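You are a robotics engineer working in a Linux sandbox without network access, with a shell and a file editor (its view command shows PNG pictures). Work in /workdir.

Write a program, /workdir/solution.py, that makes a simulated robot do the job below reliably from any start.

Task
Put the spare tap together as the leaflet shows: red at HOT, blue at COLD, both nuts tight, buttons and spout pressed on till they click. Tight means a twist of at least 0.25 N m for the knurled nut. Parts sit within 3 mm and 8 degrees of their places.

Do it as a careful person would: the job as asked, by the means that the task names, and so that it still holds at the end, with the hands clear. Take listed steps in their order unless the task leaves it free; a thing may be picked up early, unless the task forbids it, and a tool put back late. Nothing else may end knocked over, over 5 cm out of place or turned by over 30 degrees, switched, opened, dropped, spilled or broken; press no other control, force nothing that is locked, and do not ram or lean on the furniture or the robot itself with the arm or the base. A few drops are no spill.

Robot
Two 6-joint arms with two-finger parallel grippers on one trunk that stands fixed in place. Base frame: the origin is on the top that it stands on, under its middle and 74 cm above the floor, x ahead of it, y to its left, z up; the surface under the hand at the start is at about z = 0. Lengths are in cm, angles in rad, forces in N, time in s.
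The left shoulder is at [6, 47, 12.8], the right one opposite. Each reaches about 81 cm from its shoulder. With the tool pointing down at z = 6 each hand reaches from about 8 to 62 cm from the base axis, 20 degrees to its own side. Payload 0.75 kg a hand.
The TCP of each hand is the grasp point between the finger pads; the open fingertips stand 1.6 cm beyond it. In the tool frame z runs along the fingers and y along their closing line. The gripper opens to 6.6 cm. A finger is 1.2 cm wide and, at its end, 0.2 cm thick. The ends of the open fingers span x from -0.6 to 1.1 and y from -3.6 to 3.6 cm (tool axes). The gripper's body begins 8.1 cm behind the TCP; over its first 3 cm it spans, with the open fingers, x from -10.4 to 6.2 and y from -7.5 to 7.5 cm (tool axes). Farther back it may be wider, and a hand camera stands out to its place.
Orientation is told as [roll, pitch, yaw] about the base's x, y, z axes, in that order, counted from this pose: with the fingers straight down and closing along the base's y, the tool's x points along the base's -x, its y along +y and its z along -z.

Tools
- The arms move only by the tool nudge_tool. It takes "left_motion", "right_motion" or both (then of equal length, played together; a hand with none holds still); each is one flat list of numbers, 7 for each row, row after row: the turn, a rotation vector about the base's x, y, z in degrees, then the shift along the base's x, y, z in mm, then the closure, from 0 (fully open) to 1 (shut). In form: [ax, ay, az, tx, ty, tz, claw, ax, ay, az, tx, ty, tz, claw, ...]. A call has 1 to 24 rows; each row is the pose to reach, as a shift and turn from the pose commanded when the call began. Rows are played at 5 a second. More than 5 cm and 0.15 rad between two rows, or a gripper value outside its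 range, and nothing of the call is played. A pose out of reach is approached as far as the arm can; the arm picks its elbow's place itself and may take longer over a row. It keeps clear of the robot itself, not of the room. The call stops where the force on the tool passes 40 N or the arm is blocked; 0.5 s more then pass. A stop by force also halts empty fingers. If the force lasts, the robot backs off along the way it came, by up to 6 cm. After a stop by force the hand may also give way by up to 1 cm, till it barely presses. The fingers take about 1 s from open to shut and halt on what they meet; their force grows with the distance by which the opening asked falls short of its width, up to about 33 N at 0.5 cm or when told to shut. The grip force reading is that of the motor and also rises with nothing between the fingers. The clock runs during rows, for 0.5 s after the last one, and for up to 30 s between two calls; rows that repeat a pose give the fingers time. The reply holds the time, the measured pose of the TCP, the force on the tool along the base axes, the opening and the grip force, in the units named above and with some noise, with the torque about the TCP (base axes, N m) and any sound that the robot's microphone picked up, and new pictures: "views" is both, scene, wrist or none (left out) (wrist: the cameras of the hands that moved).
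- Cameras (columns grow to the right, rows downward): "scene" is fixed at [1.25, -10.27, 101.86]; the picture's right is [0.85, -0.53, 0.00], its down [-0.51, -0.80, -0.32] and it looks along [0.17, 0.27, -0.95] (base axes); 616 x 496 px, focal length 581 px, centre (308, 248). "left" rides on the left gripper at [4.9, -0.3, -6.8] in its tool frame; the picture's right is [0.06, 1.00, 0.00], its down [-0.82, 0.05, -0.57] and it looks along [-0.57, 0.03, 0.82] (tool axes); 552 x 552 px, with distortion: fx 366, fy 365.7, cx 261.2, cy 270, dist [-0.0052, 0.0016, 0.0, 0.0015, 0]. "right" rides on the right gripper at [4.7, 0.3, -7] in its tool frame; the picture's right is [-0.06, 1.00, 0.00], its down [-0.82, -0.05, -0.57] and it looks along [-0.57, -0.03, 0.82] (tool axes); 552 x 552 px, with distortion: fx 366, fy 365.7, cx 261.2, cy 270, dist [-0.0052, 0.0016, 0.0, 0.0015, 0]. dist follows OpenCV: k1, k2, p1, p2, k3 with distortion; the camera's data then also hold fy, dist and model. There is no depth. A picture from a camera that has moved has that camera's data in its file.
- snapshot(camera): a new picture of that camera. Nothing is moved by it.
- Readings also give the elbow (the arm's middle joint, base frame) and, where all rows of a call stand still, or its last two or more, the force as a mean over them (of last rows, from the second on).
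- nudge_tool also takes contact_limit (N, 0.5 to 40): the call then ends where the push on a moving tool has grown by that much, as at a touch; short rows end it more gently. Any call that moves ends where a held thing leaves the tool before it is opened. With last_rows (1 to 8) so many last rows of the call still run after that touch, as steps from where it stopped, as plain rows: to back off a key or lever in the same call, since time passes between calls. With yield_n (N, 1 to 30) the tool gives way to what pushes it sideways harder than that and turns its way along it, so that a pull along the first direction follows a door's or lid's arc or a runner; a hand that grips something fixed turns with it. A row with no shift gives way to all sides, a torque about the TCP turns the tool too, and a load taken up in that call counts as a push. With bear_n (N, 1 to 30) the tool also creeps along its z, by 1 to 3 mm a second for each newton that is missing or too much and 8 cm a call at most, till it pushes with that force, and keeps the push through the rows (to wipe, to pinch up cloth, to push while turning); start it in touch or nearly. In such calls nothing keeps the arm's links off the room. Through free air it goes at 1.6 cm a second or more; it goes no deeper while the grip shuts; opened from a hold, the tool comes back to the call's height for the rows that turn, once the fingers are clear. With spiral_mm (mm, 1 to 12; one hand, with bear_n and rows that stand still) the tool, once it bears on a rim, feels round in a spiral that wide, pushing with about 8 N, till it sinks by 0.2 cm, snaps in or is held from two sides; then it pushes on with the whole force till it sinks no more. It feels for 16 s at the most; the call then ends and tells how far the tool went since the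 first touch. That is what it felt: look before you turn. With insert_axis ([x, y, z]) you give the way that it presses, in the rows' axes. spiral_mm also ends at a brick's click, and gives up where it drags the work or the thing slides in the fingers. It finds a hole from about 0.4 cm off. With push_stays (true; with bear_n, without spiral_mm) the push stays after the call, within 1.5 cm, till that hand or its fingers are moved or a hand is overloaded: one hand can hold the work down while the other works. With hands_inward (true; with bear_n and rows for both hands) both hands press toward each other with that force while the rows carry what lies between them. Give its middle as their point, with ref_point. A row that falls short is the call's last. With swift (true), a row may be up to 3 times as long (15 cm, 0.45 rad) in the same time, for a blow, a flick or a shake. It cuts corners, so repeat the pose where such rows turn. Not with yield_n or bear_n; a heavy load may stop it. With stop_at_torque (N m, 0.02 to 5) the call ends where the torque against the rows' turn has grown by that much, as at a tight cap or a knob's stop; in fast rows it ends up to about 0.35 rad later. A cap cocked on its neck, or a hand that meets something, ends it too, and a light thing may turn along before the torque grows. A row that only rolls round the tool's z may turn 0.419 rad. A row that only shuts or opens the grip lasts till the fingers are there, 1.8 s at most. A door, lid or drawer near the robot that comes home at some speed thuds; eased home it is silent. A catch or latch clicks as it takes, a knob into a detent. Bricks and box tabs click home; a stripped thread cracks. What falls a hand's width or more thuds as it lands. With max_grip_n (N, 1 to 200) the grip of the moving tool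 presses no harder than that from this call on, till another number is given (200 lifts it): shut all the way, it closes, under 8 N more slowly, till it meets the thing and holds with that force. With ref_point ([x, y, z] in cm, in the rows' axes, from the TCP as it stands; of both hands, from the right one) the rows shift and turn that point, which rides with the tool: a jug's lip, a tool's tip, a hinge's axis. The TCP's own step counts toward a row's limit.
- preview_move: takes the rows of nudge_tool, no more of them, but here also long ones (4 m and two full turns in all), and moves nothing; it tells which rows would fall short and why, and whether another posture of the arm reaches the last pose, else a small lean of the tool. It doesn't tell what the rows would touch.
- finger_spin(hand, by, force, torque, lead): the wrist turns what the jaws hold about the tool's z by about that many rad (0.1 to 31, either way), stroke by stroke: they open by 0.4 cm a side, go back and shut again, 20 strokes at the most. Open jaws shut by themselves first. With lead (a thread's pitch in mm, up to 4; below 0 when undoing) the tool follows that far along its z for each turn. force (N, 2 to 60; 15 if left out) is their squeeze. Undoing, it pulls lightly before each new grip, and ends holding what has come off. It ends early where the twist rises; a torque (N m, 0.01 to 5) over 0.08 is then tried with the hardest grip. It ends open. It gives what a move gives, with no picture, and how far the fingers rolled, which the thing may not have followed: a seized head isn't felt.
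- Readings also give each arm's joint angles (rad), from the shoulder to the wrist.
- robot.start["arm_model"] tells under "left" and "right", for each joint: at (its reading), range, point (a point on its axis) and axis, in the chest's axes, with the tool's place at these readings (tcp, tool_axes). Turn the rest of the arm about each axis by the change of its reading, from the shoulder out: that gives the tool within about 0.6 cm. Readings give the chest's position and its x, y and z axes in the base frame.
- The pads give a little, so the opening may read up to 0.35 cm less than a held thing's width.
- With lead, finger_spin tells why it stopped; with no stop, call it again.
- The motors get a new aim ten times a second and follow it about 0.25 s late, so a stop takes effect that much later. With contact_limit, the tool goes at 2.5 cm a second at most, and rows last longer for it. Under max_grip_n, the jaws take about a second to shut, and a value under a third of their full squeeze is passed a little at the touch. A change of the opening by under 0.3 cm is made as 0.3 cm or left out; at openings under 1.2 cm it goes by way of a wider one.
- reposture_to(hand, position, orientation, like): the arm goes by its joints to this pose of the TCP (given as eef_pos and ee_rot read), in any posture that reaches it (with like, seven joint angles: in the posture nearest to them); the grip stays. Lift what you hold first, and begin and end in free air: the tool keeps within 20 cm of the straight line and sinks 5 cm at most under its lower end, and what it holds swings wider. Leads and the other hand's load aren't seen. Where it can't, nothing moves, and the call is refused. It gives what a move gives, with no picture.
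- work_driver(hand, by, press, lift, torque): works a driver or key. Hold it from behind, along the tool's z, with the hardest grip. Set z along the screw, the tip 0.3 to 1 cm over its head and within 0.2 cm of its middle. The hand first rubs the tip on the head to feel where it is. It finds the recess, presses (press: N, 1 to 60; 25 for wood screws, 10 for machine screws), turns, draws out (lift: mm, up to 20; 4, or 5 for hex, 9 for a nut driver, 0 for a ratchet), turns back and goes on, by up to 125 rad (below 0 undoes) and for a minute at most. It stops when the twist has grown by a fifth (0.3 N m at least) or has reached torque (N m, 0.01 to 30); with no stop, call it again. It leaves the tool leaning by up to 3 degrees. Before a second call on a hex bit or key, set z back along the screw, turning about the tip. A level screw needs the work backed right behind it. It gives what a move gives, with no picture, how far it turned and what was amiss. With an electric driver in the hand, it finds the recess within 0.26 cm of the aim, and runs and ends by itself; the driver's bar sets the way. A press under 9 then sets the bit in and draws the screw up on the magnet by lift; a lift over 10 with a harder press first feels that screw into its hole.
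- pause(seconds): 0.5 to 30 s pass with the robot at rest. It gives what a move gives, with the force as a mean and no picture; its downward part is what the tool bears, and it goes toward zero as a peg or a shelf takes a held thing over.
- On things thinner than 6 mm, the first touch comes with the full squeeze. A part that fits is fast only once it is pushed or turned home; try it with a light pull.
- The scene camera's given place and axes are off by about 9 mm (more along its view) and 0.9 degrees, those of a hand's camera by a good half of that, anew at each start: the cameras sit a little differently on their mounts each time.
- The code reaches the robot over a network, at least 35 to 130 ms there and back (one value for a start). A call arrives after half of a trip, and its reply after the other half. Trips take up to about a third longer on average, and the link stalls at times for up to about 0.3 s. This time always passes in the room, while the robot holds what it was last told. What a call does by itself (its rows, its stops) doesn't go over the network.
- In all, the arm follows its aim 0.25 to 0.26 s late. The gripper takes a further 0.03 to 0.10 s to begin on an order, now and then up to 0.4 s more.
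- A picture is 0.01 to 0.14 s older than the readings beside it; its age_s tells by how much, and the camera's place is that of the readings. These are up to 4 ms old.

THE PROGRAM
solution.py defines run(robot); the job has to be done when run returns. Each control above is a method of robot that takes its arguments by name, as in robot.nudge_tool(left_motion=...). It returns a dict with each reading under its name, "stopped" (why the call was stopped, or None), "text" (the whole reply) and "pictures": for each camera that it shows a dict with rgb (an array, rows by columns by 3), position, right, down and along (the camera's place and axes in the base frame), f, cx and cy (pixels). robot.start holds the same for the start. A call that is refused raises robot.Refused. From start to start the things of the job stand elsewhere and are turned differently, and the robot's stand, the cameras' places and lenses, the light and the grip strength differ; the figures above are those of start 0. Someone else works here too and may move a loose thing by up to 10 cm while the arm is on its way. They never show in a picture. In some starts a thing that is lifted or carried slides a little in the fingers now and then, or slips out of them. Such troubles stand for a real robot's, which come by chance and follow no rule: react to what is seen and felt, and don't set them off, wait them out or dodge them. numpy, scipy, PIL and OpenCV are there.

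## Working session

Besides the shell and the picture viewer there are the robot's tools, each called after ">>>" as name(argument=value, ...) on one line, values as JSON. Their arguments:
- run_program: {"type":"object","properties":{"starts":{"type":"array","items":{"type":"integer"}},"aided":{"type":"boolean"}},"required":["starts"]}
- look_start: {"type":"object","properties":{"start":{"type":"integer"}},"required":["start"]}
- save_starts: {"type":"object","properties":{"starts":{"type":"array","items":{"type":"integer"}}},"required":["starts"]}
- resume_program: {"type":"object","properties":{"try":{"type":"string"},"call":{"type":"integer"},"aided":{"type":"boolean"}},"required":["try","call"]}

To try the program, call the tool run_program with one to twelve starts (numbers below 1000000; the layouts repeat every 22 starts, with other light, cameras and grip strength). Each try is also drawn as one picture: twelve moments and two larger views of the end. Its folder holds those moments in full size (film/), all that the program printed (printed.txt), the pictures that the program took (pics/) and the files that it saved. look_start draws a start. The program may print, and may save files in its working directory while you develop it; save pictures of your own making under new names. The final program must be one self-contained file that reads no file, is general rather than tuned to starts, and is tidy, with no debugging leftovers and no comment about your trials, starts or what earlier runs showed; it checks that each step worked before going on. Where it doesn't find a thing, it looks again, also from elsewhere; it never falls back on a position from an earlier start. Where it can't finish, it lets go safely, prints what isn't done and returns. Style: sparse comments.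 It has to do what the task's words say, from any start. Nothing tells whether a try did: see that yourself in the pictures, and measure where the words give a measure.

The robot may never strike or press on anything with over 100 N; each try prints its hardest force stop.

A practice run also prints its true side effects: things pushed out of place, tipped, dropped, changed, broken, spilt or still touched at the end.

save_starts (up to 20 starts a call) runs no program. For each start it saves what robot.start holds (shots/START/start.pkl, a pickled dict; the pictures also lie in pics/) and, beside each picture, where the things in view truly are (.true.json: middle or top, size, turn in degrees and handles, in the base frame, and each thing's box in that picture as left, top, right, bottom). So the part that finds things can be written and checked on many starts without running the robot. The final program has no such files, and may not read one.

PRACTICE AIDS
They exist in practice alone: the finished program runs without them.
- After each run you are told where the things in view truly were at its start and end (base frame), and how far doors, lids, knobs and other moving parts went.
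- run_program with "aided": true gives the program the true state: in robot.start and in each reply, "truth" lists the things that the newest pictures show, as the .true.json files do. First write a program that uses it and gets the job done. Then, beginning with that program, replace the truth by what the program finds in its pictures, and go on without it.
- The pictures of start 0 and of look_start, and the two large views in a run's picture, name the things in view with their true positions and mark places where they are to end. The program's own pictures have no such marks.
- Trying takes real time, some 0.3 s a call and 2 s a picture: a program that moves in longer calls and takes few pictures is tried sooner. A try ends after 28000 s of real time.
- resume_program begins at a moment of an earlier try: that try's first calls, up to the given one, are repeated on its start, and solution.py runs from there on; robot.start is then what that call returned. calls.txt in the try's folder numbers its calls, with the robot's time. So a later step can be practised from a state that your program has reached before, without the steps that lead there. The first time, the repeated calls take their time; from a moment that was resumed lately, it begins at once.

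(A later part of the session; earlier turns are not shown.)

```bash
cd /workdir; cat dev/src/f_world.py
```

```text
# ------------------------------------------------------------------- world

ON_TOP = ([0.4, 0.4, 0.02], [0.3, 0.3, 8])
TABLE_TOP = Model().box((-4, -58, 0), (70, 60, 0.1), TABLE).done()
ROBOT = Model()
ROBOT.loft([circle(5.5, 0, 12), circle(5.5, 12, 12), circle(4.5, 70, 12)], DARK)
for _y in (-47, 47):
    ROBOT.loft([circle(10.8, 0, 12), circle(10.8, 1.6, 12)], DARK, (6, _y, 0))
    ROBOT.loft([circle(7.5, 0, 12), circle(7.5, 17, 12)], DARK, (6, _y, 0))
ROBOT.done()
SIDES = [turn(EX, 90), turn(EX, -90)]
TIPPED = turn(EY, -35.4)  # the spout does not stand upright; it tips on to its mouth


class Thing:
    """A thing that has been seen. Its pose counts from its parent: the table (None), the deck or an arm."""

    def __init__(self, kalman, kind, T, cov):
        self.kalman, self.kind, self.model = kalman, kind, kind.model
        self.local, self.parent, self.fixed, self.askew = T, None, False, False
        self.nearest, self.seen_in = np.inf, None
        self.credit = self.quality = self.visible = self.bare = 0.0
        kalman.add(self, cov)

    def pose(self):
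        return self.local if self.parent is None else self.parent.pose() @ self.local

    def jacobian(self):
        J = self.kalman.rows(self, np.eye(6))
        return J if self.parent is None else J + adjoint(inv(self.local)) @ self.parent.jacobian()

    def amend(self, step):
        self.local = self.local @ twist(step)

    def attach(self, parent, T, cov):
        self.parent, self.local = parent, T if parent is None else inv(parent.pose()) @ T
        self.kalman.loosen(self.slot, cov, 0.0)

    def middle(self):
        return apply(self.pose(), self.model.centre)

    def play(self):
        """How it may have moved unseen."""
        if self.kind is DECK or self.fixed:
            return spread(0.001, 0.01)
        if self.parent is None and self.kind is not SPOUT and not self.askew:
            return spread(*ON_TOP, self.pose())
        return spread(0.25, 4)


def on_side(kind):
    if kind in CARTRIDGES:
        return [turn(EX, 98)]
    return [turn(EX, 90) @ turn(EZ, roll) for roll in range(0, 360, 90)]


def rests(kind):
    """The ways in which a kind of thing may be found on the table."""
    if kind is SPOUT:
        upright = kind.resting(np.eye(4))
        return [kind.resting(R) for R in (*SIDES, turn(EY, -16), TIPPED)] + [shifted(upright, 1.4 * EZ)]
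    return [kind.resting(np.eye(4))]


def credit(found, visible, away):
    """How far a fit can be trusted to tell what a thing is."""
    return found.quality * min(visible / 0.9, 1) * min(25 / away, 1) ** 0.5


class World:
    """What the hand cameras have seen so far."""

    def __init__(self, kalman):
        self.kalman, self.things, self.doubts = kalman, [], []
        self.cells = np.array([(x, y, 1.0) for x in np.arange(-1, 67, 3) for y in np.arange(-54, 57, 3)])
        self.cells = self.cells[ROBOT.clearance(self.cells) > 0]
        self.unseen = np.ones(len(self.cells), bool)

    def find(self, kind):
        return [t for t in self.things if t.kind is kind]

    def add(self, kind, T, cov):
        self.things.append(Thing(self.kalman, kind, T, cov))
        return self.things[-1]

    def remove(self, thing):
        note("remove", thing.kind.name, thing.middle())  #D
        self.things.remove(thing)
        self.kalman.remove(thing)

    def bodies(self, arm, but=()):
        base = inv(arm.camera())
        return [(t.model, base @ t.pose()) for t in self.things if t not in but]

    def expect(self, thing, arm):
        """Pose of a thing in a hand's camera, its derivative by the filter's state, and its covariance."""
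        O = thing.pose()
        J = thing.jacobian() - adjoint(inv(O) @ arm.pose()) @ arm.jacobian()
        return inv(arm.camera()) @ O, J, J @ self.kalman.P @ J.T + spread(0.002, 0.01)

    def absorb(self, thing, arm, found):
        T, J, cov = self.expect(thing, arm)
        ray = inv(T)[:3, 3] - thing.model.centre
        size = min(thing.model.radius, 3 if thing.kind is LEAFLET else 15)
        floor = spread(0.01 + 0.0006 * norm(ray) + 0.1 * (thing.kind is LEAFLET), 1.3 / size)
        floor[:3, :3] += np.outer(ray, ray) * (0.002 + 0.015 / size) ** 2
        blur = np.linalg.inv(np.eye(6) + found.info @ floor)
        info, moved = blur @ found.info, untwist(inv(T) @ found.T)
        surprise = moved @ np.linalg.solve(np.eye(6) + info @ cov, info @ moved)
        if surprise > 30 and thing.kind is DECK:
            self.kalman.loosen(arm.slot[17:], arm.DRIFT * min(surprise / 10, 25))
        elif surprise > 30 and thing.fixed:
            return
        elif surprise > 30:
            self.kalman.loosen(thing.slot, thing.play())
        self.kalman.correct(J, info, info @ moved + blur @ found.pull)
        note("  saw", thing.kind.name, "q %.2f n %.0f chi %.0f" % (found.quality, found.amount, surprise), "d %.0f" % norm(ray), moved * [10, 10, 10, 57, 57, 57], level=1 if surprise > 30 else 2)  #D

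    def track(self, view, arm, thing):
        """Look for a known thing where it should be. False if the picture speaks against it."""
        T, _, cov = self.expect(thing, arm)
        away, others = norm(apply(T, thing.model.centre)), self.bodies(arm, [thing])
        visible, bare = view.agreement(thing.model, T, others)
        thing.visible, thing.bare, thing.quality = visible, bare, 0.0
        if visible < 0.12 or away > 55 + 2 * thing.model.radius:
            return True
        cov = 2 * cov + 0.25 * thing.play()
        doubt = view.f * np.sqrt(np.trace(cov[:3, :3]) + np.trace(cov[3:, 3:]) * thing.model.radius ** 2 / 4) / away
        found = fit(view, thing.model, T, cov, others, [r for r in (25, 12) if r < 4 * doubt] + [5, 3],
                    detail=16 * (thing.parent is not None or thing.askew))
        thing.quality = found.quality
        if found.quality > 0.45 and found.amount > 6 and (visible > 0.4 or thing.parent or not thing.kind.loose):
            self.absorb(thing, arm, found)
            thing.seen_in, thing.credit = view, max(thing.credit, credit(found, visible, away))
            return True
        note("  no fit", thing.kind.name, "vis %.2f bare %.2f q %.2f n %.0f d %.0f" % (visible, bare, found.quality, found.amount, away), level=1 if visible > 0.5 else 2)  #D
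        if thing.parent is None and thing.kind in ON_TABLE and visible > 0.5 and bare > 0.6 and doubt < 15:
            self.doubts.append(thing.middle())
            self.remove(thing)
        return visible < 0.5

    def slid(self, view, arm, evidence, kind, poses, slide):
        """The best of these poses after sliding each over the table to where the picture has it."""
        C = arm.camera()
        (gain, offset), T = max(((evidence.match(kind.model, inv(C) @ T, kind.colour, slide), T) for T in poses),
                                key=lambda m: m[0][0])
        at = apply(T, kind.model.centre * [1, 1, kind is not LEAFLET])
        ray = C[:3, :3] @ view.rays(view.project(apply(inv(C), at)) + offset)
        return gain, shifted(T, C[:3, 3] + ray * (at[2] - C[2, 3]) / min(ray[2], -0.1) - at)

    def refined(self, view, arm, evidence, kind, T, step):
        for step, slide in ((step / 2, 0.04), (step / 4, 0.02)):
            here = pose(apply(T, kind.model.centre))
            poses = [here @ turn(EZ, a) @ inv(here) @ T for a in ((-step, 0, step) if kind.symmetry else (0,))]
            gain, T = self.slid(view, arm, evidence, kind, poses, slide * view.f)
        return gain, T

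    def unexplained(self, view, arm, but=()):
        free = (view.blocked < 0.01) & (view.mask(TABLE_TOP, inv(arm.camera())) > 0)
        for model, T in self.bodies(arm, but):
            free &= view.mask(model, T, 2 + int(0.15 * view.f / max(norm(apply(T, model.centre)), 10))) == 0
        return free

    def discover_fixture(self, view, arm, kind, xs, ys):
        evidence = Evidence(view, self.unexplained(view, arm), 4)
        poses = [standing(x, y, yaw) for x in xs for y in ys for yaw in range(-30, 31, 10)]
        T = self.refined(view, arm, evidence, kind, self.slid(view, arm, evidence, kind, poses, 50)[1], 10)[1]
        thing = self.add(kind, T, spread([3, 3, 0.02], [0.03, 0.03, 5]))
        T, _, cov = self.expect(thing, arm)
        found = fit(view, kind.model, T, cov, self.bodies(arm, [thing]), (25, 18, 12, 5, 3))
        vague = np.sqrt(np.linalg.inv(found.info + np.linalg.inv(spread([3, 3, 0.02], [0.1, 0.1, 5]))).diagonal()[:2].max())
        note("fixture", kind.name, thing.local[:2, 3], heading(thing.local), "q %.2f n %.0f vague %.2f" % (found.quality, found.amount, vague))  #D
        if found.quality > (0.6 if kind is DECK else 0.3) and found.amount > 25 and vague < 0.2:
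            self.absorb(thing, arm, found)
        else:
            self.remove(thing)

    def identify(self, view, arm, free, blob, unsure):
        """The kind and pose that best account for a patch of the picture, and how far that can be trusted."""
        C, (rows, columns), others = arm.camera(), np.nonzero(blob), self.bodies(arm, unsure)
        ray = C[:3, :3] @ view.rays(np.array([columns.mean(), rows.mean()]))
        away = (C[2, 3] - 1.5) / max(-ray[2], 0.1)
        scale, spot = view.f / away, C[:3, 3] + ray * away
        area = {m: view.looks[m][blob].sum() / scale ** 2 for m in (BRASS, RED, BLUE, WOOD)}
        if away > 55 or sum(area.values()) < 0.8:
            return None
        evidence = Evidence(view, free & (cv2.dilate(blob.astype(np.uint8), np.ones((9, 9)), iterations=3) > 0),
                            max(int(scale / 5 + 0.5), 1))
        slide, options = 0.5 * max(np.ptp(rows), np.ptp(columns)) + scale, []
        for kind in ON_TABLE:
            least = {BRASS: 22 if kind is SPOUT else 4, WOOD: 15}.get(kind.colour, 0.25)
            if area[kind.colour] > least:
                step = 15 if kind.symmetry != 180 or kind.colour == WOOD else 30
                for rest in rests(kind):
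                    level = apply(rest, kind.model.centre)[2]
                    at = (spot + ray * (level - 1.5) / ray[2]) * [1, 1, 0]
                    poses = [pose(at) @ turn(EZ, yaw) @ rest for yaw in range(0, kind.symmetry or 1, step)]
                    options.append((*self.slid(view, arm, evidence, kind, poses, slide), kind, step))
        options.sort(key=lambda o: -o[0])
        guesses = [(kind, self.refined(view, arm, evidence, kind, T, step)[1], 1.0)
                   for gain, T, kind, step in options[:4] if gain > 0.55 * options[0][0]]
        guesses += [(t.kind, t.pose(), 1.1) for t in unsure if blob[view.mask(t.model, inv(C) @ t.pose()) > 0].any()]
        most, best = 0, None
        for kind, T, favour in guesses:
            cov = spread([0.5, 0.5, 0.6], 8) if kind is SPOUT else spread([0.5, 0.5, 0.15], [0.7, 0.7, 10], T)
            found = fit(view, kind.model, inv(C) @ T, cov, others, (12, 8, 5, 3) if scale > 14 else (8, 5, 3))
            merit = evidence.match(kind.model, found.T, kind.colour, 0)[0] * (0.3 + found.quality) * favour
            visible, bare = view.agreement(kind.model, found.T, others)
            note("    try", kind.name, "merit %.1f q %.2f vis %.2f bare %.2f tilt %.0f" % (merit / scale ** 2, found.quality, visible, bare, tilt(T)), level=2)  #D
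            if found.quality > 0.45 and visible > 0.6 and bare < 0.25 and merit > most:
                most, best = merit, (kind, T, found, credit(found, visible, away))
        if best is None and sum(area.values()) > 1.5 and TABLE_TOP.clearance(spot[None] * [1, 1, 0])[0] < 0.5:
            self.doubts.append(spot)
        return best

    def admit(self, view, arm, kind, T, found, trust):
        """Enter what a picture shows, in place of what was thought to be there unless that was seen better."""
        O = arm.camera() @ found.T
        middle, body = apply(O, kind.model.centre), apply(O, kind.model.probes)
        rivals = [t for t in self.things if t.parent is None and t.kind in ON_TABLE
                  and (t.model.clearance(apply(inv(t.pose()), body), 0.1) < 0).mean() > (0.02 if t.kind is kind else 0.2)]
        same = [t for t in rivals if t.kind is kind and t.seen_in is view and norm(t.middle() - middle) < 0.5
                and min(angle(V, O) for V in kind.variants(t.pose(), 10)) < 17]
        if not same and any(t.credit > trust and (t.kind is not kind or t.seen_in is view) for t in rivals):
            return None
        for rival in rivals:
            if rival not in same[:1]:
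                self.remove(rival)
        if not same:
            same = [self.add(kind, T, spread(1.0, 10) if kind is SPOUT else spread([1, 1, 0.02], [0.3, 0.3, 15], T))]
            self.absorb(same[0], arm, found)
            note("new", kind.name, same[0].middle(), "yaw %.0f tilt %.0f q %.2f trust %.2f" % (heading(same[0].pose()), tilt(same[0].pose()), found.quality, trust))  #D
        thing = same[0]
        thing.seen_in, thing.nearest, thing.credit = view, norm(apply(found.T, kind.model.centre)), max(thing.credit, trust)
        return thing

    def discover(self, view, arm, unsure):
        """Account for whatever else lies on the table in this picture."""
        free = self.unexplained(view, arm, unsure)
        stuff = sum(view.looks[m] for m in (BRASS, RED, BLUE, WOOD)) > 0.5
        todo = cv2.morphologyEx((stuff & free).astype(np.uint8), cv2.MORPH_OPEN, np.ones((3, 3)))
        for _ in range(14):
            joined = cv2.morphologyEx(todo, cv2.MORPH_CLOSE, np.ones((5, 5)))
            count, labels, stats, _ = cv2.connectedComponentsWithStats(joined)
            if count < 2 or stats[1:, 4].max() < 45:
                break
            blob = labels == 1 + stats[1:, 4].argmax()
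            best = self.identify(view, arm, free, blob, unsure)
            thing = best and self.admit(view, arm, *best)
            if thing is None:
                todo[blob] = 0
                continue
            unsure = [t for t in unsure if t is not thing and t in self.things]
            covered = view.mask(thing.model, best[2].T, 3) > 0
            todo[covered if todo[covered & blob].sum() > 20 else covered | blob] = 0
            free &= ~covered

    def in_sight(self, view, C):
        """Which cells of the table a camera there would show well."""
        P = apply(inv(C), self.cells)
        clear = (P[:, 2] > 5) & (norm(P, axis=1) < 50) & view.inside(view.project(P))
        for d in (EX, -EX, EY, -EY):
            uv = view.project(P + 2.5 * d)
            clear &= view.inside(uv) & (view.sample(view.blocked, uv) < 0.01)
        large = [(t.model, inv(C) @ t.pose()) for t in self.things if t.kind in (DECK, LEAFLET, SPOUT)]
        clear[clear] = cast(large, unit(P[clear]))[0] > norm(P[clear], axis=1)
        return clear

    def look(self, arm, discover=True):
        view, eye = arm.picture(), arm.camera()[:3, 3]
        note(arm.hand, "LOOK", arm.pose()[:3, 3], level=2)  #D
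        unsure = []
        for thing in sorted(self.things, key=lambda t: (t.kind is not DECK, norm(t.middle() - eye))):
            agrees = self.track(view, arm, thing)
            if thing in self.things and thing.parent is None and thing.kind in ON_TABLE:
                closer = thing.visible > 0.85 and norm(thing.middle() - eye) < 0.75 * thing.nearest
                if not agrees or closer and thing.kind.loose:
                    unsure.append(thing)
        if discover:
            self.discover(view, arm, unsure)
            self.unseen &= ~self.in_sight(view, arm.camera())
        show(self, view, arm)  #D
        return view

    def obstacles(self, but=()):
        things = [t for t in self.things if t not in but and not isinstance(t.parent, Arm)]
        return [(t.model, inv(t.pose()), t.middle()) for t in things] + [(ROBOT, np.eye(4), ROBOT.centre)]


def clearance(points, obstacles, limit=3.0):
    lo, hi, least = points.min(0), points.max(0), limit
    for model, into, middle in obstacles:
        if norm(np.clip(middle, lo, hi) - middle) < model.radius + least:
            least = min(least, model.clearance(apply(into, points), max(least, 0.1)).min())
    return least
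```

```bash
cd /workdir; cat dev/src/g_motion.py dev/src/h_plan.py
```

```text
# ------------------------------------------------------------------ motion

def gaze(point, away, yaw, pitch):
    """Tool pose from which the hand's camera sees a point clear of the fingers."""
    R = rot(EZ * rad(yaw)) @ rot(-EY * rad(pitch)) @ DOWN
    return pose(point - R @ (np.array([4.8, 0, -6.9]) + away * np.array([-0.25, 0, 0.97])), R)


def backed(T, by):
    return T @ pose((0, 0, -by))


class Mover:
    """Moves the arms among the things, one at a time, and looks around."""

    def __init__(self, robot):
        kalman = Filter()
        self.robot, self.world = robot, World(kalman)
        self.arms = [Arm(robot, hand, kalman) for hand in ("left", "right")]
        self.parked = set()
        self.random = np.random.default_rng(0)
        self.deck = self.last_view = None
        self.hot_on_left = 0.0

    def cloud(self, arm):
        points = hand_points(arm.gap)
        return points if arm.held is None else np.vstack([points, apply(arm.held.local, arm.held.model.skin)])

    def room(self, arm, q, cloud, obstacles):
        T, joints, _ = arm.chain.frames(q)
        forearm = np.linspace(joints[2], joints[3], 6)[3:] - 4 * EZ
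        points = np.vstack([apply(arm.pose(q), cloud), forearm])
        return min(points[:, 2].min(), clearance(points, obstacles), arm.own_room(T))

    def stations(self, arm, ends):
        """Joint angles that a route may pass through: above its ends, and anywhere high over the table."""
        chain, poses = arm.chain, []
        for T in ends:
            inward = unit((chain.shoulder - T[:3, 3]) * [1, 1, 0])
            poses += [shifted(T, rise * EZ + back * inward) for rise in (3, 6, 10, 15, 22) for back in (0, 8)]
        for _ in range(30):
            T = blend(*ends, self.random.uniform())
            poses.append(shifted(T, self.random.uniform((-10, -15, 0), (25, 15, 25))))
        curls = [arm.curled(0.15, curl) for curl in (0, 0.15, 0.3, 0.45) if arm.toil(arm.q) > 0.9]
        return [arm.home] + curls + [arm.solve(T) for T in poses if arm.slack(T) > 0]

    def route(self, arm, goal):
        """Joint waypoints of the shortest way found to a goal that keeps clear of everything."""
        cloud, obstacles = self.cloud(arm), self.world.obstacles()
        ends = [(arm.pose(q), self.room(arm, q, cloud, obstacles)) for q in (arm.q, goal)]
        nodes = np.array([arm.q, goal, *self.stations(arm, [T for T, _ in ends])])

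        def clear(a, b, leeway):
            strength = arm.STRENGTH + 0.06 * (leeway + (b[1] > a[1] - 0.01))
            for q in self.random.permutation(arm.steps(a, b, 1.8)):
                wanted = min([2.2] + [room - 0.25 + 0.3 * distance(arm.pose(q), T) for T, room in ends])
                if self.room(arm, q, cloud, obstacles) < wanted - leeway or arm.toil(q) > strength:
                    return False
            return True

        for leeway in (0, 0.9):
            length, checked = norm((nodes[:, None] - nodes) * [45, 45, 30, 10, 12, 8], axis=2) + 4, set()
            for _ in range(400):
                total, onward = dijkstra(length, indices=1, return_predecessors=True)
                if total[0] == np.inf:
                    break
                path = [0]
                while path[-1] != 1:
                    path.append(onward[path[-1]])
                for a, b in set(zip(path, path[1:])) - checked:
                    if not clear(nodes[a], nodes[b], leeway):
                        length[a, b] = length[b, a] = 0
                        break
                    checked.add((a, b))
                else:
                    note(arm.hand, "route", path, "leeway", leeway, _, ends[1][0][:3, 3], level=1 if leeway else 2)  #D
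                    return list(nodes[path[1:]])
        raise Trouble("no clear way was found")

    def go(self, arm, goal):
        if not arm.synced and self.room(arm, arm.q, self.cloud(arm), self.world.obstacles()) > 2.0:
            arm.sync()
        arm.follow(self.route(arm, goal), 3.0 if arm.held else 4.2)
        if not arm.synced and self.room(arm, arm.q, self.cloud(arm), self.world.obstacles()) > 2.0:
            arm.sync()

    def park(self, arm):
        if arm not in self.parked:
            self.go(arm, arm.home)
            self.parked.add(arm)

    def travel(self, arm, T):
        self.park(self.other(arm))
        self.parked.discard(arm)
        self.go(arm, arm.solve(T))

    def other(self, arm):
        return self.arms[arm is self.arms[0]]

    def look(self, arm, discover=True):
        self.last_view = self.world.look(arm, discover)
        return self.last_view

    def can_stand(self, arm, T, obstacles):
        return arm.slack(T) > 0.03 and self.room(arm, arm.solve(T), OPEN_HAND, obstacles) > 2.5

    def look_at(self, point, away=24, arm=None, yaw=None, pitch=0, discover=True):
        """Take a picture of a place, from as near to the wished side as can be reached."""
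        point, obstacles, options = np.asarray(point, float), self.world.obstacles(), []
        for a in [arm] if arm else self.arms:
            reach = (point - a.chain.shoulder)[:2]
            wished = np.degrees(np.arctan2(reach[1], reach[0])) if yaw is None else yaw
            for dy, dp, dd in itertools.product(range(-150, 181, 30), (0, 12, -12, 24, 36), (0, 7)):
                cost = norm(reach) + 10 * (a in self.parked) + 0.15 * abs(dy) + 0.6 * abs(dp) + dd
                options.append((cost, a, (point, away + dd, wished + dy, pitch + dp)))
        for _, a, where in sorted(options, key=lambda o: o[0]):
            T = gaze(*where)
            eye = apply(T, (4.8, 0, -6.9))
            sight = np.linspace(eye, point + 3 * unit(eye - point), 20)
            if self.can_stand(a, T, obstacles) and clearance(sight, [o for o in obstacles if o[0].radius > 12]) > 0.8:
                if a.held is None and a.claw > 0:
                    a.set_gap(FULL_GAP)
                self.travel(a, T)
                return self.look(a, discover)
        return None

    def read_labels(self, arm, view):
        """Gather evidence on which end of the deck bears the red HOT label and which the blue COLD one."""
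        T = inv(arm.camera()) @ self.deck.pose()
        for side in (1, -1) if inv(T)[0, 3] < -8 else ():
            uv = view.project(apply(T, block((-4.5, -1.5, 2.7), (-4.5, 1.5, 3.6), 0.3) + side * SEAT_SPACING * EY))
            clear = view.inside(uv) & (view.sample(view.blocked, uv) < 0.01)
            self.hot_on_left += side * np.mean(clear * view.sample(view.looks[RED] - view.looks[BLUE], uv))

    def find_deck(self):
        """Find the deck and the leaflet, and let each arm learn its errors from a few sights of the deck."""
        world = self.world
        for arm in self.arms:
            side = arm.chain.side
            for x, y, yaw in [(35, 3, 0), (38, 8, -25), (32, -5, -50), (42, 0, -10), (27, 5, -20)]:
                if self.deck is None:
                    view = self.look_at((x, y * side, 4), 40, arm, yaw * side, 10, False)
                    if view:
                        world.discover_fixture(view, arm, DECK, range(26, 48, 6), range(-12, 13, 6))
                        self.deck = next(iter(world.find(DECK)), None)
            if self.deck is None:
                continue
            for y, yaw, pitch in [(0, -10, 25), (12, -20, 25), (-8, -35, 30), (18, 0, 25)]:
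                if not world.find(LEAFLET):
                    x = self.deck.pose()[0, 3]
                    view = self.look_at((x + 12, y * side, 0), 46, arm, yaw * side, pitch, False)
                    if view:
                        world.discover_fixture(view, arm, LEAFLET, x + np.arange(18, 34, 5), range(-24, 29, 7))
            for y, away, yaw, pitch in [(2, 34, 0, 10), (5, 27, -90, 0), (7, 25, 40, -5), (0, 25, -45, 20)]:
                view = self.look_at(apply(self.deck.pose(), (0, y * side, DECK_TOP)), away, arm, yaw * side, pitch, False)
                if view:
                    self.read_labels(arm, view)
        note("labels %.2f" % self.hot_on_left)  #D
        if self.deck is None:
            raise Trouble("the deck was not found")

    def sweep_poses(self):
        poses, obstacles = [], self.world.obstacles()
        for arm in self.arms:
            for x, y, yaw, pitch in itertools.product(range(4, 64, 11), (-4, 10, 25, 40), (0, -90, 90, 180), (-10, 12)):
                T = gaze(np.array([x, y * arm.chain.side, 0.0]) + self.random.uniform(-3, 3, 3), 36, yaw, pitch)
                if self.can_stand(arm, T, obstacles):
                    poses.append((arm, T, self.world.in_sight(self.last_view, T @ arm.mount)))
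        return poses

    def search(self, found, pictures=30):
        """Look over the table until found() holds: first where something is unclear, then where nothing was seen."""
        world, poses, visited = self.world, None, []
        for _ in range(pictures):
            if found():
                return True
            doubts = [p for p in world.doubts if sum(norm((p - v)[:2]) < 4 for v in visited) < 1 + (not world.unseen.any())]
            known = [t.middle() for t in world.things if t.kind in ON_TABLE and t.nearest < 30]
            world.doubts = doubts = [p for p in doubts if all(norm((p - k)[:2]) > 2.5 for k in known)]
            with suppress(Trouble):
                if doubts and (len(visited) < 2 or world.unseen.mean() < 0.3):
                    visited.append(doubts[-1])
                    self.look_at(doubts[-1] * [1, 1, 0], 30, yaw=self.random.uniform(-180, 180) if len(visited) > 4 else None)
                    continue
                poses = poses or self.sweep_poses()
                arm, T, sight = max(poses, key=lambda p: (p[2] & world.unseen).sum() * (0.6 if p[0] in self.parked else 1))
                if not (sight & world.unseen).any():
                    world.unseen[:], poses = True, None
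                    continue
                world.unseen &= ~sight
                self.travel(arm, T)
                self.look(arm)
        return found()


# ---------------------------------------------------------------- planning

# Height of each part's foot when it is home, and when it first meets what is already on the deck.
LEVEL = {RED_CARTRIDGE: 4.5, BLUE_CARTRIDGE: 4.5, NUT: 5.5, COVER: 4.0, HANDLE: 7.73,
         RED_BUTTON: 10.0, BLUE_BUTTON: 10.0, FLANGE: 4.0, SPOUT: 5.3}
ENTRY = {RED_CARTRIDGE: 6.25, BLUE_CARTRIDGE: 6.25, NUT: 10.75, COVER: 10.75, HANDLE: 10.75,
         RED_BUTTON: 10.75, BLUE_BUTTON: 10.75, FLANGE: 7.7, SPOUT: 7.7}
SEATED = {RED_BUTTON: 0.5, BLUE_BUTTON: 0.5, SPOUT: 1.2}  # how high a push fit may stand before it is pressed


class Grip:
    """A pose of the tool in a part's frame. The fingers close along the part's y, turned by the yaw."""

    def __init__(self, point, width, yaw, lean, cost, spare=1.5):
        self.T = pose(point) @ turn(EZ, yaw) @ pose(R=DOWN) @ turn(EY, lean) @ pose(-PINCH)
        self.width, self.lean, self.cost = width, lean, cost
        self.opening = min(width + spare, FULL_GAP)


LEANS = (0, -8, 8, -16, 16, -26, 26)
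WEAK = 10  # the cost of a grip that only serves to move a part over the table


def spout_grips():
    """From above across its sides; from a side under the neck; and, too weak to fit it with, from a side by the cap."""
    grips = [Grip((-0.8, 0, 7.0), 4.04, yaw, lean, 0.04 * abs(lean)) for yaw in (0, 180) for lean in (*LEANS, -38, 38, -50, 50)]
    heights = {-90: 4.6, -77: 4.5, -64: 4.3, -55: 4.0, -45: 3.7, 38: 3.8, 45: 4.1, 60: 4.5, 75: 4.6, 90: 4.6}
    for side, lean in itertools.product((1, -1), heights):
        near = side * np.sign(lean) * min(2.2 * np.cos(rad(lean)), 1.1)
        grips.append(Grip((0, near, heights[lean]), 4.04, 90 * side, lean, 1.5 * (4.6 - heights[lean])))
        if abs(lean) <= 60:
            grips.append(Grip((0, near, 9.4), 4.38, 90 * side, lean, WEAK, 0.8))
    return [grip for grip in grips if SPOUT.model.clearance(apply(grip.T, PALM)).min() > 1.0]


def grips_of(kind):
    if kind is SPOUT:
        return spout_grips()
    height, width = {NUT: (0.8, 3.9), COVER: (1.9, 5.2), HANDLE: (1.3, 4.4), FLANGE: (0.72, 5.4),
                     RED_BUTTON: (0.78, 2.0), BLUE_BUTTON: (0.78, 2.0)}.get(kind, (4.0, 0.76))
    return [Grip((0, 0, height), width, yaw, lean, (lean / 14) ** 2 + (lean != 0))
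            for yaw in range(0, 360, 90 if kind.symmetry else 30) for lean in LEANS]


def righting_grips(kind):
    """Grips from all round a part, to turn it over in two steps or to stand it up in one."""
    if kind is SPOUT:
        return []
    usual, top = GRIPS[kind][0], kind.model.corners[:, 2].max()
    height, width, yaws = (2.55, 1.3, 15) if kind in CARTRIDGES else (apply(usual.T, PINCH)[2], usual.width, kind.symmetry or 30)
    leans = [way * lean for lean in (34, 42, 50, 57, 90, 123, 130, 138, 146, 180) for way in (1, -1)]
    return [Grip((0, 0, max(height, 0.8) if abs(lean) < 100 else min(height, top - 0.8)), width, yaw, lean, WEAK)
            for yaw in range(0, 360, yaws) for lean in leans if abs(lean) < 100 or kind not in CARTRIDGES]


GRIPS = {kind: grips_of(kind) for kind in LEVEL}


class Planner:
    """Chooses the arm and the grip for a part, and stops on the table where no one grip serves at both ends."""

    def __init__(self, mover, thing, shunned=()):
        self.arms, self.thing, self.kind = mover.arms, thing, thing.kind
        self.obstacles, self.shunned = mover.world.obstacles([thing]), shunned
        self.known, self.clouds = {}, {}

    def strain(self, arm, T, grip, rise=0.0, leeway=0.0):
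        """What it costs to have the tool at T and to get there; infinite where it cannot be done."""
        key = (arm, grip.opening, rise, *np.round(T[:3].ravel(), 2) + 0.0)
            self.known[key] = self._strain(arm, T, grip, rise, leeway)

    def _strain(self, arm, T, grip, rise, leeway):
        if T[2, 2] > -0.2:
            return np.inf
        slack = arm.slack(T)
        if slack >= -0.35 * leeway:
            way = [T, shifted(T, EZ * rise)] if rise else [T, arm.eased(backed(T, 2)), arm.eased(backed(T, 4.5))]
            slack = min(slack, arm.slack(way[-1]))
        if slack < -0.35 * leeway:
            return np.inf
        if grip.opening not in self.clouds:
            self.clouds[grip.opening] = hand_points(grip.opening)[:-len(PALM)]
        room = np.inf
        for W in way:
            fingers, palm = apply(W, self.clouds[grip.opening]), apply(W, PALM)
            room = min(room, clearance(fingers, self.obstacles), clearance(palm, self.obstacles) - 0.7, palm[:, 2].min() - 0.7)
            if room < 0.12 - 3 * leeway or fingers[:, 2].min() < 0.1 - 3 * leeway:
                return np.inf
        shunned = sum(a is arm and distance(T, S) < 1.5 and angle(T, S) < 12 for a, S in self.shunned)
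        q = arm.solve(T)
        effort = arm.effort(q, inv(grip.T)) if self.kind is SPOUT else 0.0
        return (3 * np.exp(-slack / 0.12) + 5 * np.exp(-room / 0.3) + 0.1 * abs(q[5]) + 6 * shunned
                + 4 * np.exp((effort - 0.96) / 0.025))

    def put(self, goal, arm, grip):
        """The cost of putting the part in its place with this grip, and its pose there."""
        if grip.cost >= WEAK:
            return np.inf, goal
        rise = ENTRY[self.kind] - LEVEL[self.kind] + 1.2
        return min(((self.strain(arm, G @ grip.T, grip, rise), G) for G in self.kind.variants(goal)), key=lambda o: o[0])

    def spots(self, count=7):
        """Free places on the table, those in reach of both arms first."""
        size = self.kind.model.radius if self.kind is SPOUT else self.kind.size
        grid = np.array([(x, y, 0.8) for x in np.arange(9, 48, 1.5) for y in np.arange(-36, 37, 1.5)])
        room = np.min([model.clearance(apply(into, grid), 14) for model, into, _ in self.obstacles], 0) - size
        reach = np.max([norm((grid - arm.chain.shoulder)[:, :2], axis=1) for arm in self.arms], 0)
        merit = np.where(room > 1.5, np.minimum(room, 4.5) - 0.4 * np.maximum(reach - 51, 0), -np.inf)
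        chosen = []
        while len(chosen) < count and merit.max() > -np.inf:
            chosen.append(grid[merit.argmax()] * [1, 1, 0])
            merit[norm(grid - chosen[-1], axis=1) < size + 2] = -np.inf
        return chosen

    def stops(self, spot):
        """The poses in which the part may be left at a spot."""
        ways, step = ([*SIDES, TIPPED], 20) if self.kind is SPOUT else ([np.eye(4)], 15)
        if self.kind is not SPOUT and tilt(self.thing.pose()) > 20 and self.thing.askew:
            ways, step = ways + on_side(self.kind), 30
        return [pose(spot) @ turn(EZ, yaw) @ rest for rest in map(self.kind.resting, ways) for yaw in range(0, 360, step)]

    def plan(self, goal, aside=False):
        """The next move as (arm, grip, the part's pose at its end, whether that is the goal), or None."""
        holds = list(itertools.product(self.arms, GRIPS[self.kind] + righting_grips(self.kind) * self.thing.askew))

        def strains(O):
            return np.array([self.strain(arm, O @ grip.T, grip) for arm, grip in holds])

        price = np.array([grip.cost for _, grip in holds])
        picks = price + strains(self.thing.pose())
        puts, ends = map(np.array, zip(*(self.put(goal, arm, grip) for arm, grip in holds)))
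        k = (picks + puts).argmin()
        least, best = (np.inf, None) if aside else (picks[k] + puts[k], (*holds[k], ends[k], True))
        stops, table, anyhow = [], np.zeros((0, len(holds))), 12 if aside else np.inf
        for rank, spot in enumerate(self.spots()):
            if picks.min() + 5 + 0.3 * rank + min((price + puts).min(), anyhow) >= least:
                break
            stops += self.stops(spot)
            table = np.vstack([table, [strains(S) + 0.15 * rank for S in stops[len(table):]]])
            left = puts
            for _ in range(3):  # so many stops in a row are looked ahead
                via = table + 5 + np.minimum((table + price + left).min(1, keepdims=True), anyhow)
                left = np.minimum(puts, via.min(0))
            row, k = np.unravel_index((picks + via).argmin(), via.shape)
            if picks[k] + via[row, k] < least:
                least, best = picks[k] + via[row, k], (*holds[k], stops[row], False)
        note("plan", self.kind.name, self.thing.middle(), np.isfinite(picks).sum(), np.isfinite(puts).sum(), "cost %.1f" % least, best and (best[0].hand, best[1].lean, best[2][:3, 3], round(tilt(best[2])), best[3], self.kind is SPOUT and [round(best[0].effort(best[0].solve(O @ best[1].T), inv(best[1].T)), 2) for O in (self.thing.pose(), best[2])]))  #D
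        return best if least < np.inf else None

    def as_held(self, arm):
        grip = copy.copy(arm.grip)
        grip.T = inv(self.thing.local)
        return grip

    def carry(self, arm, goal):
        """Where to take a part that is already held, as (its pose there, whether that is the goal)."""
        grip = self.as_held(arm)
        cost, end = (np.inf, None) if goal is None else self.put(goal, arm, grip)
        if cost < np.inf:
            return end, True
        stops = [(rank, S) for rank, spot in enumerate(self.spots()) for S in self.stops(spot)]
        for lean in (0, 15, -15, 30, -30, 45, -45, 70, -70):  # a part that has swung far is left to drop flat
            options = [(rank, pose(S[:3, 3] * [1, 1, 0]) @ self.kind.resting(pose(R=S[:3, :3]) @ turn(grip.T[:3, 1], lean)) if lean else S)
                       for rank, S in stops]
            cost, end = min(((rank + self.strain(arm, S @ grip.T, grip), S) for rank, S in options),
                            key=lambda o: o[0], default=(np.inf, None))
            if cost < np.inf:
                return end, False
        raise Trouble("there is no place to put the " + self.kind.name)
```

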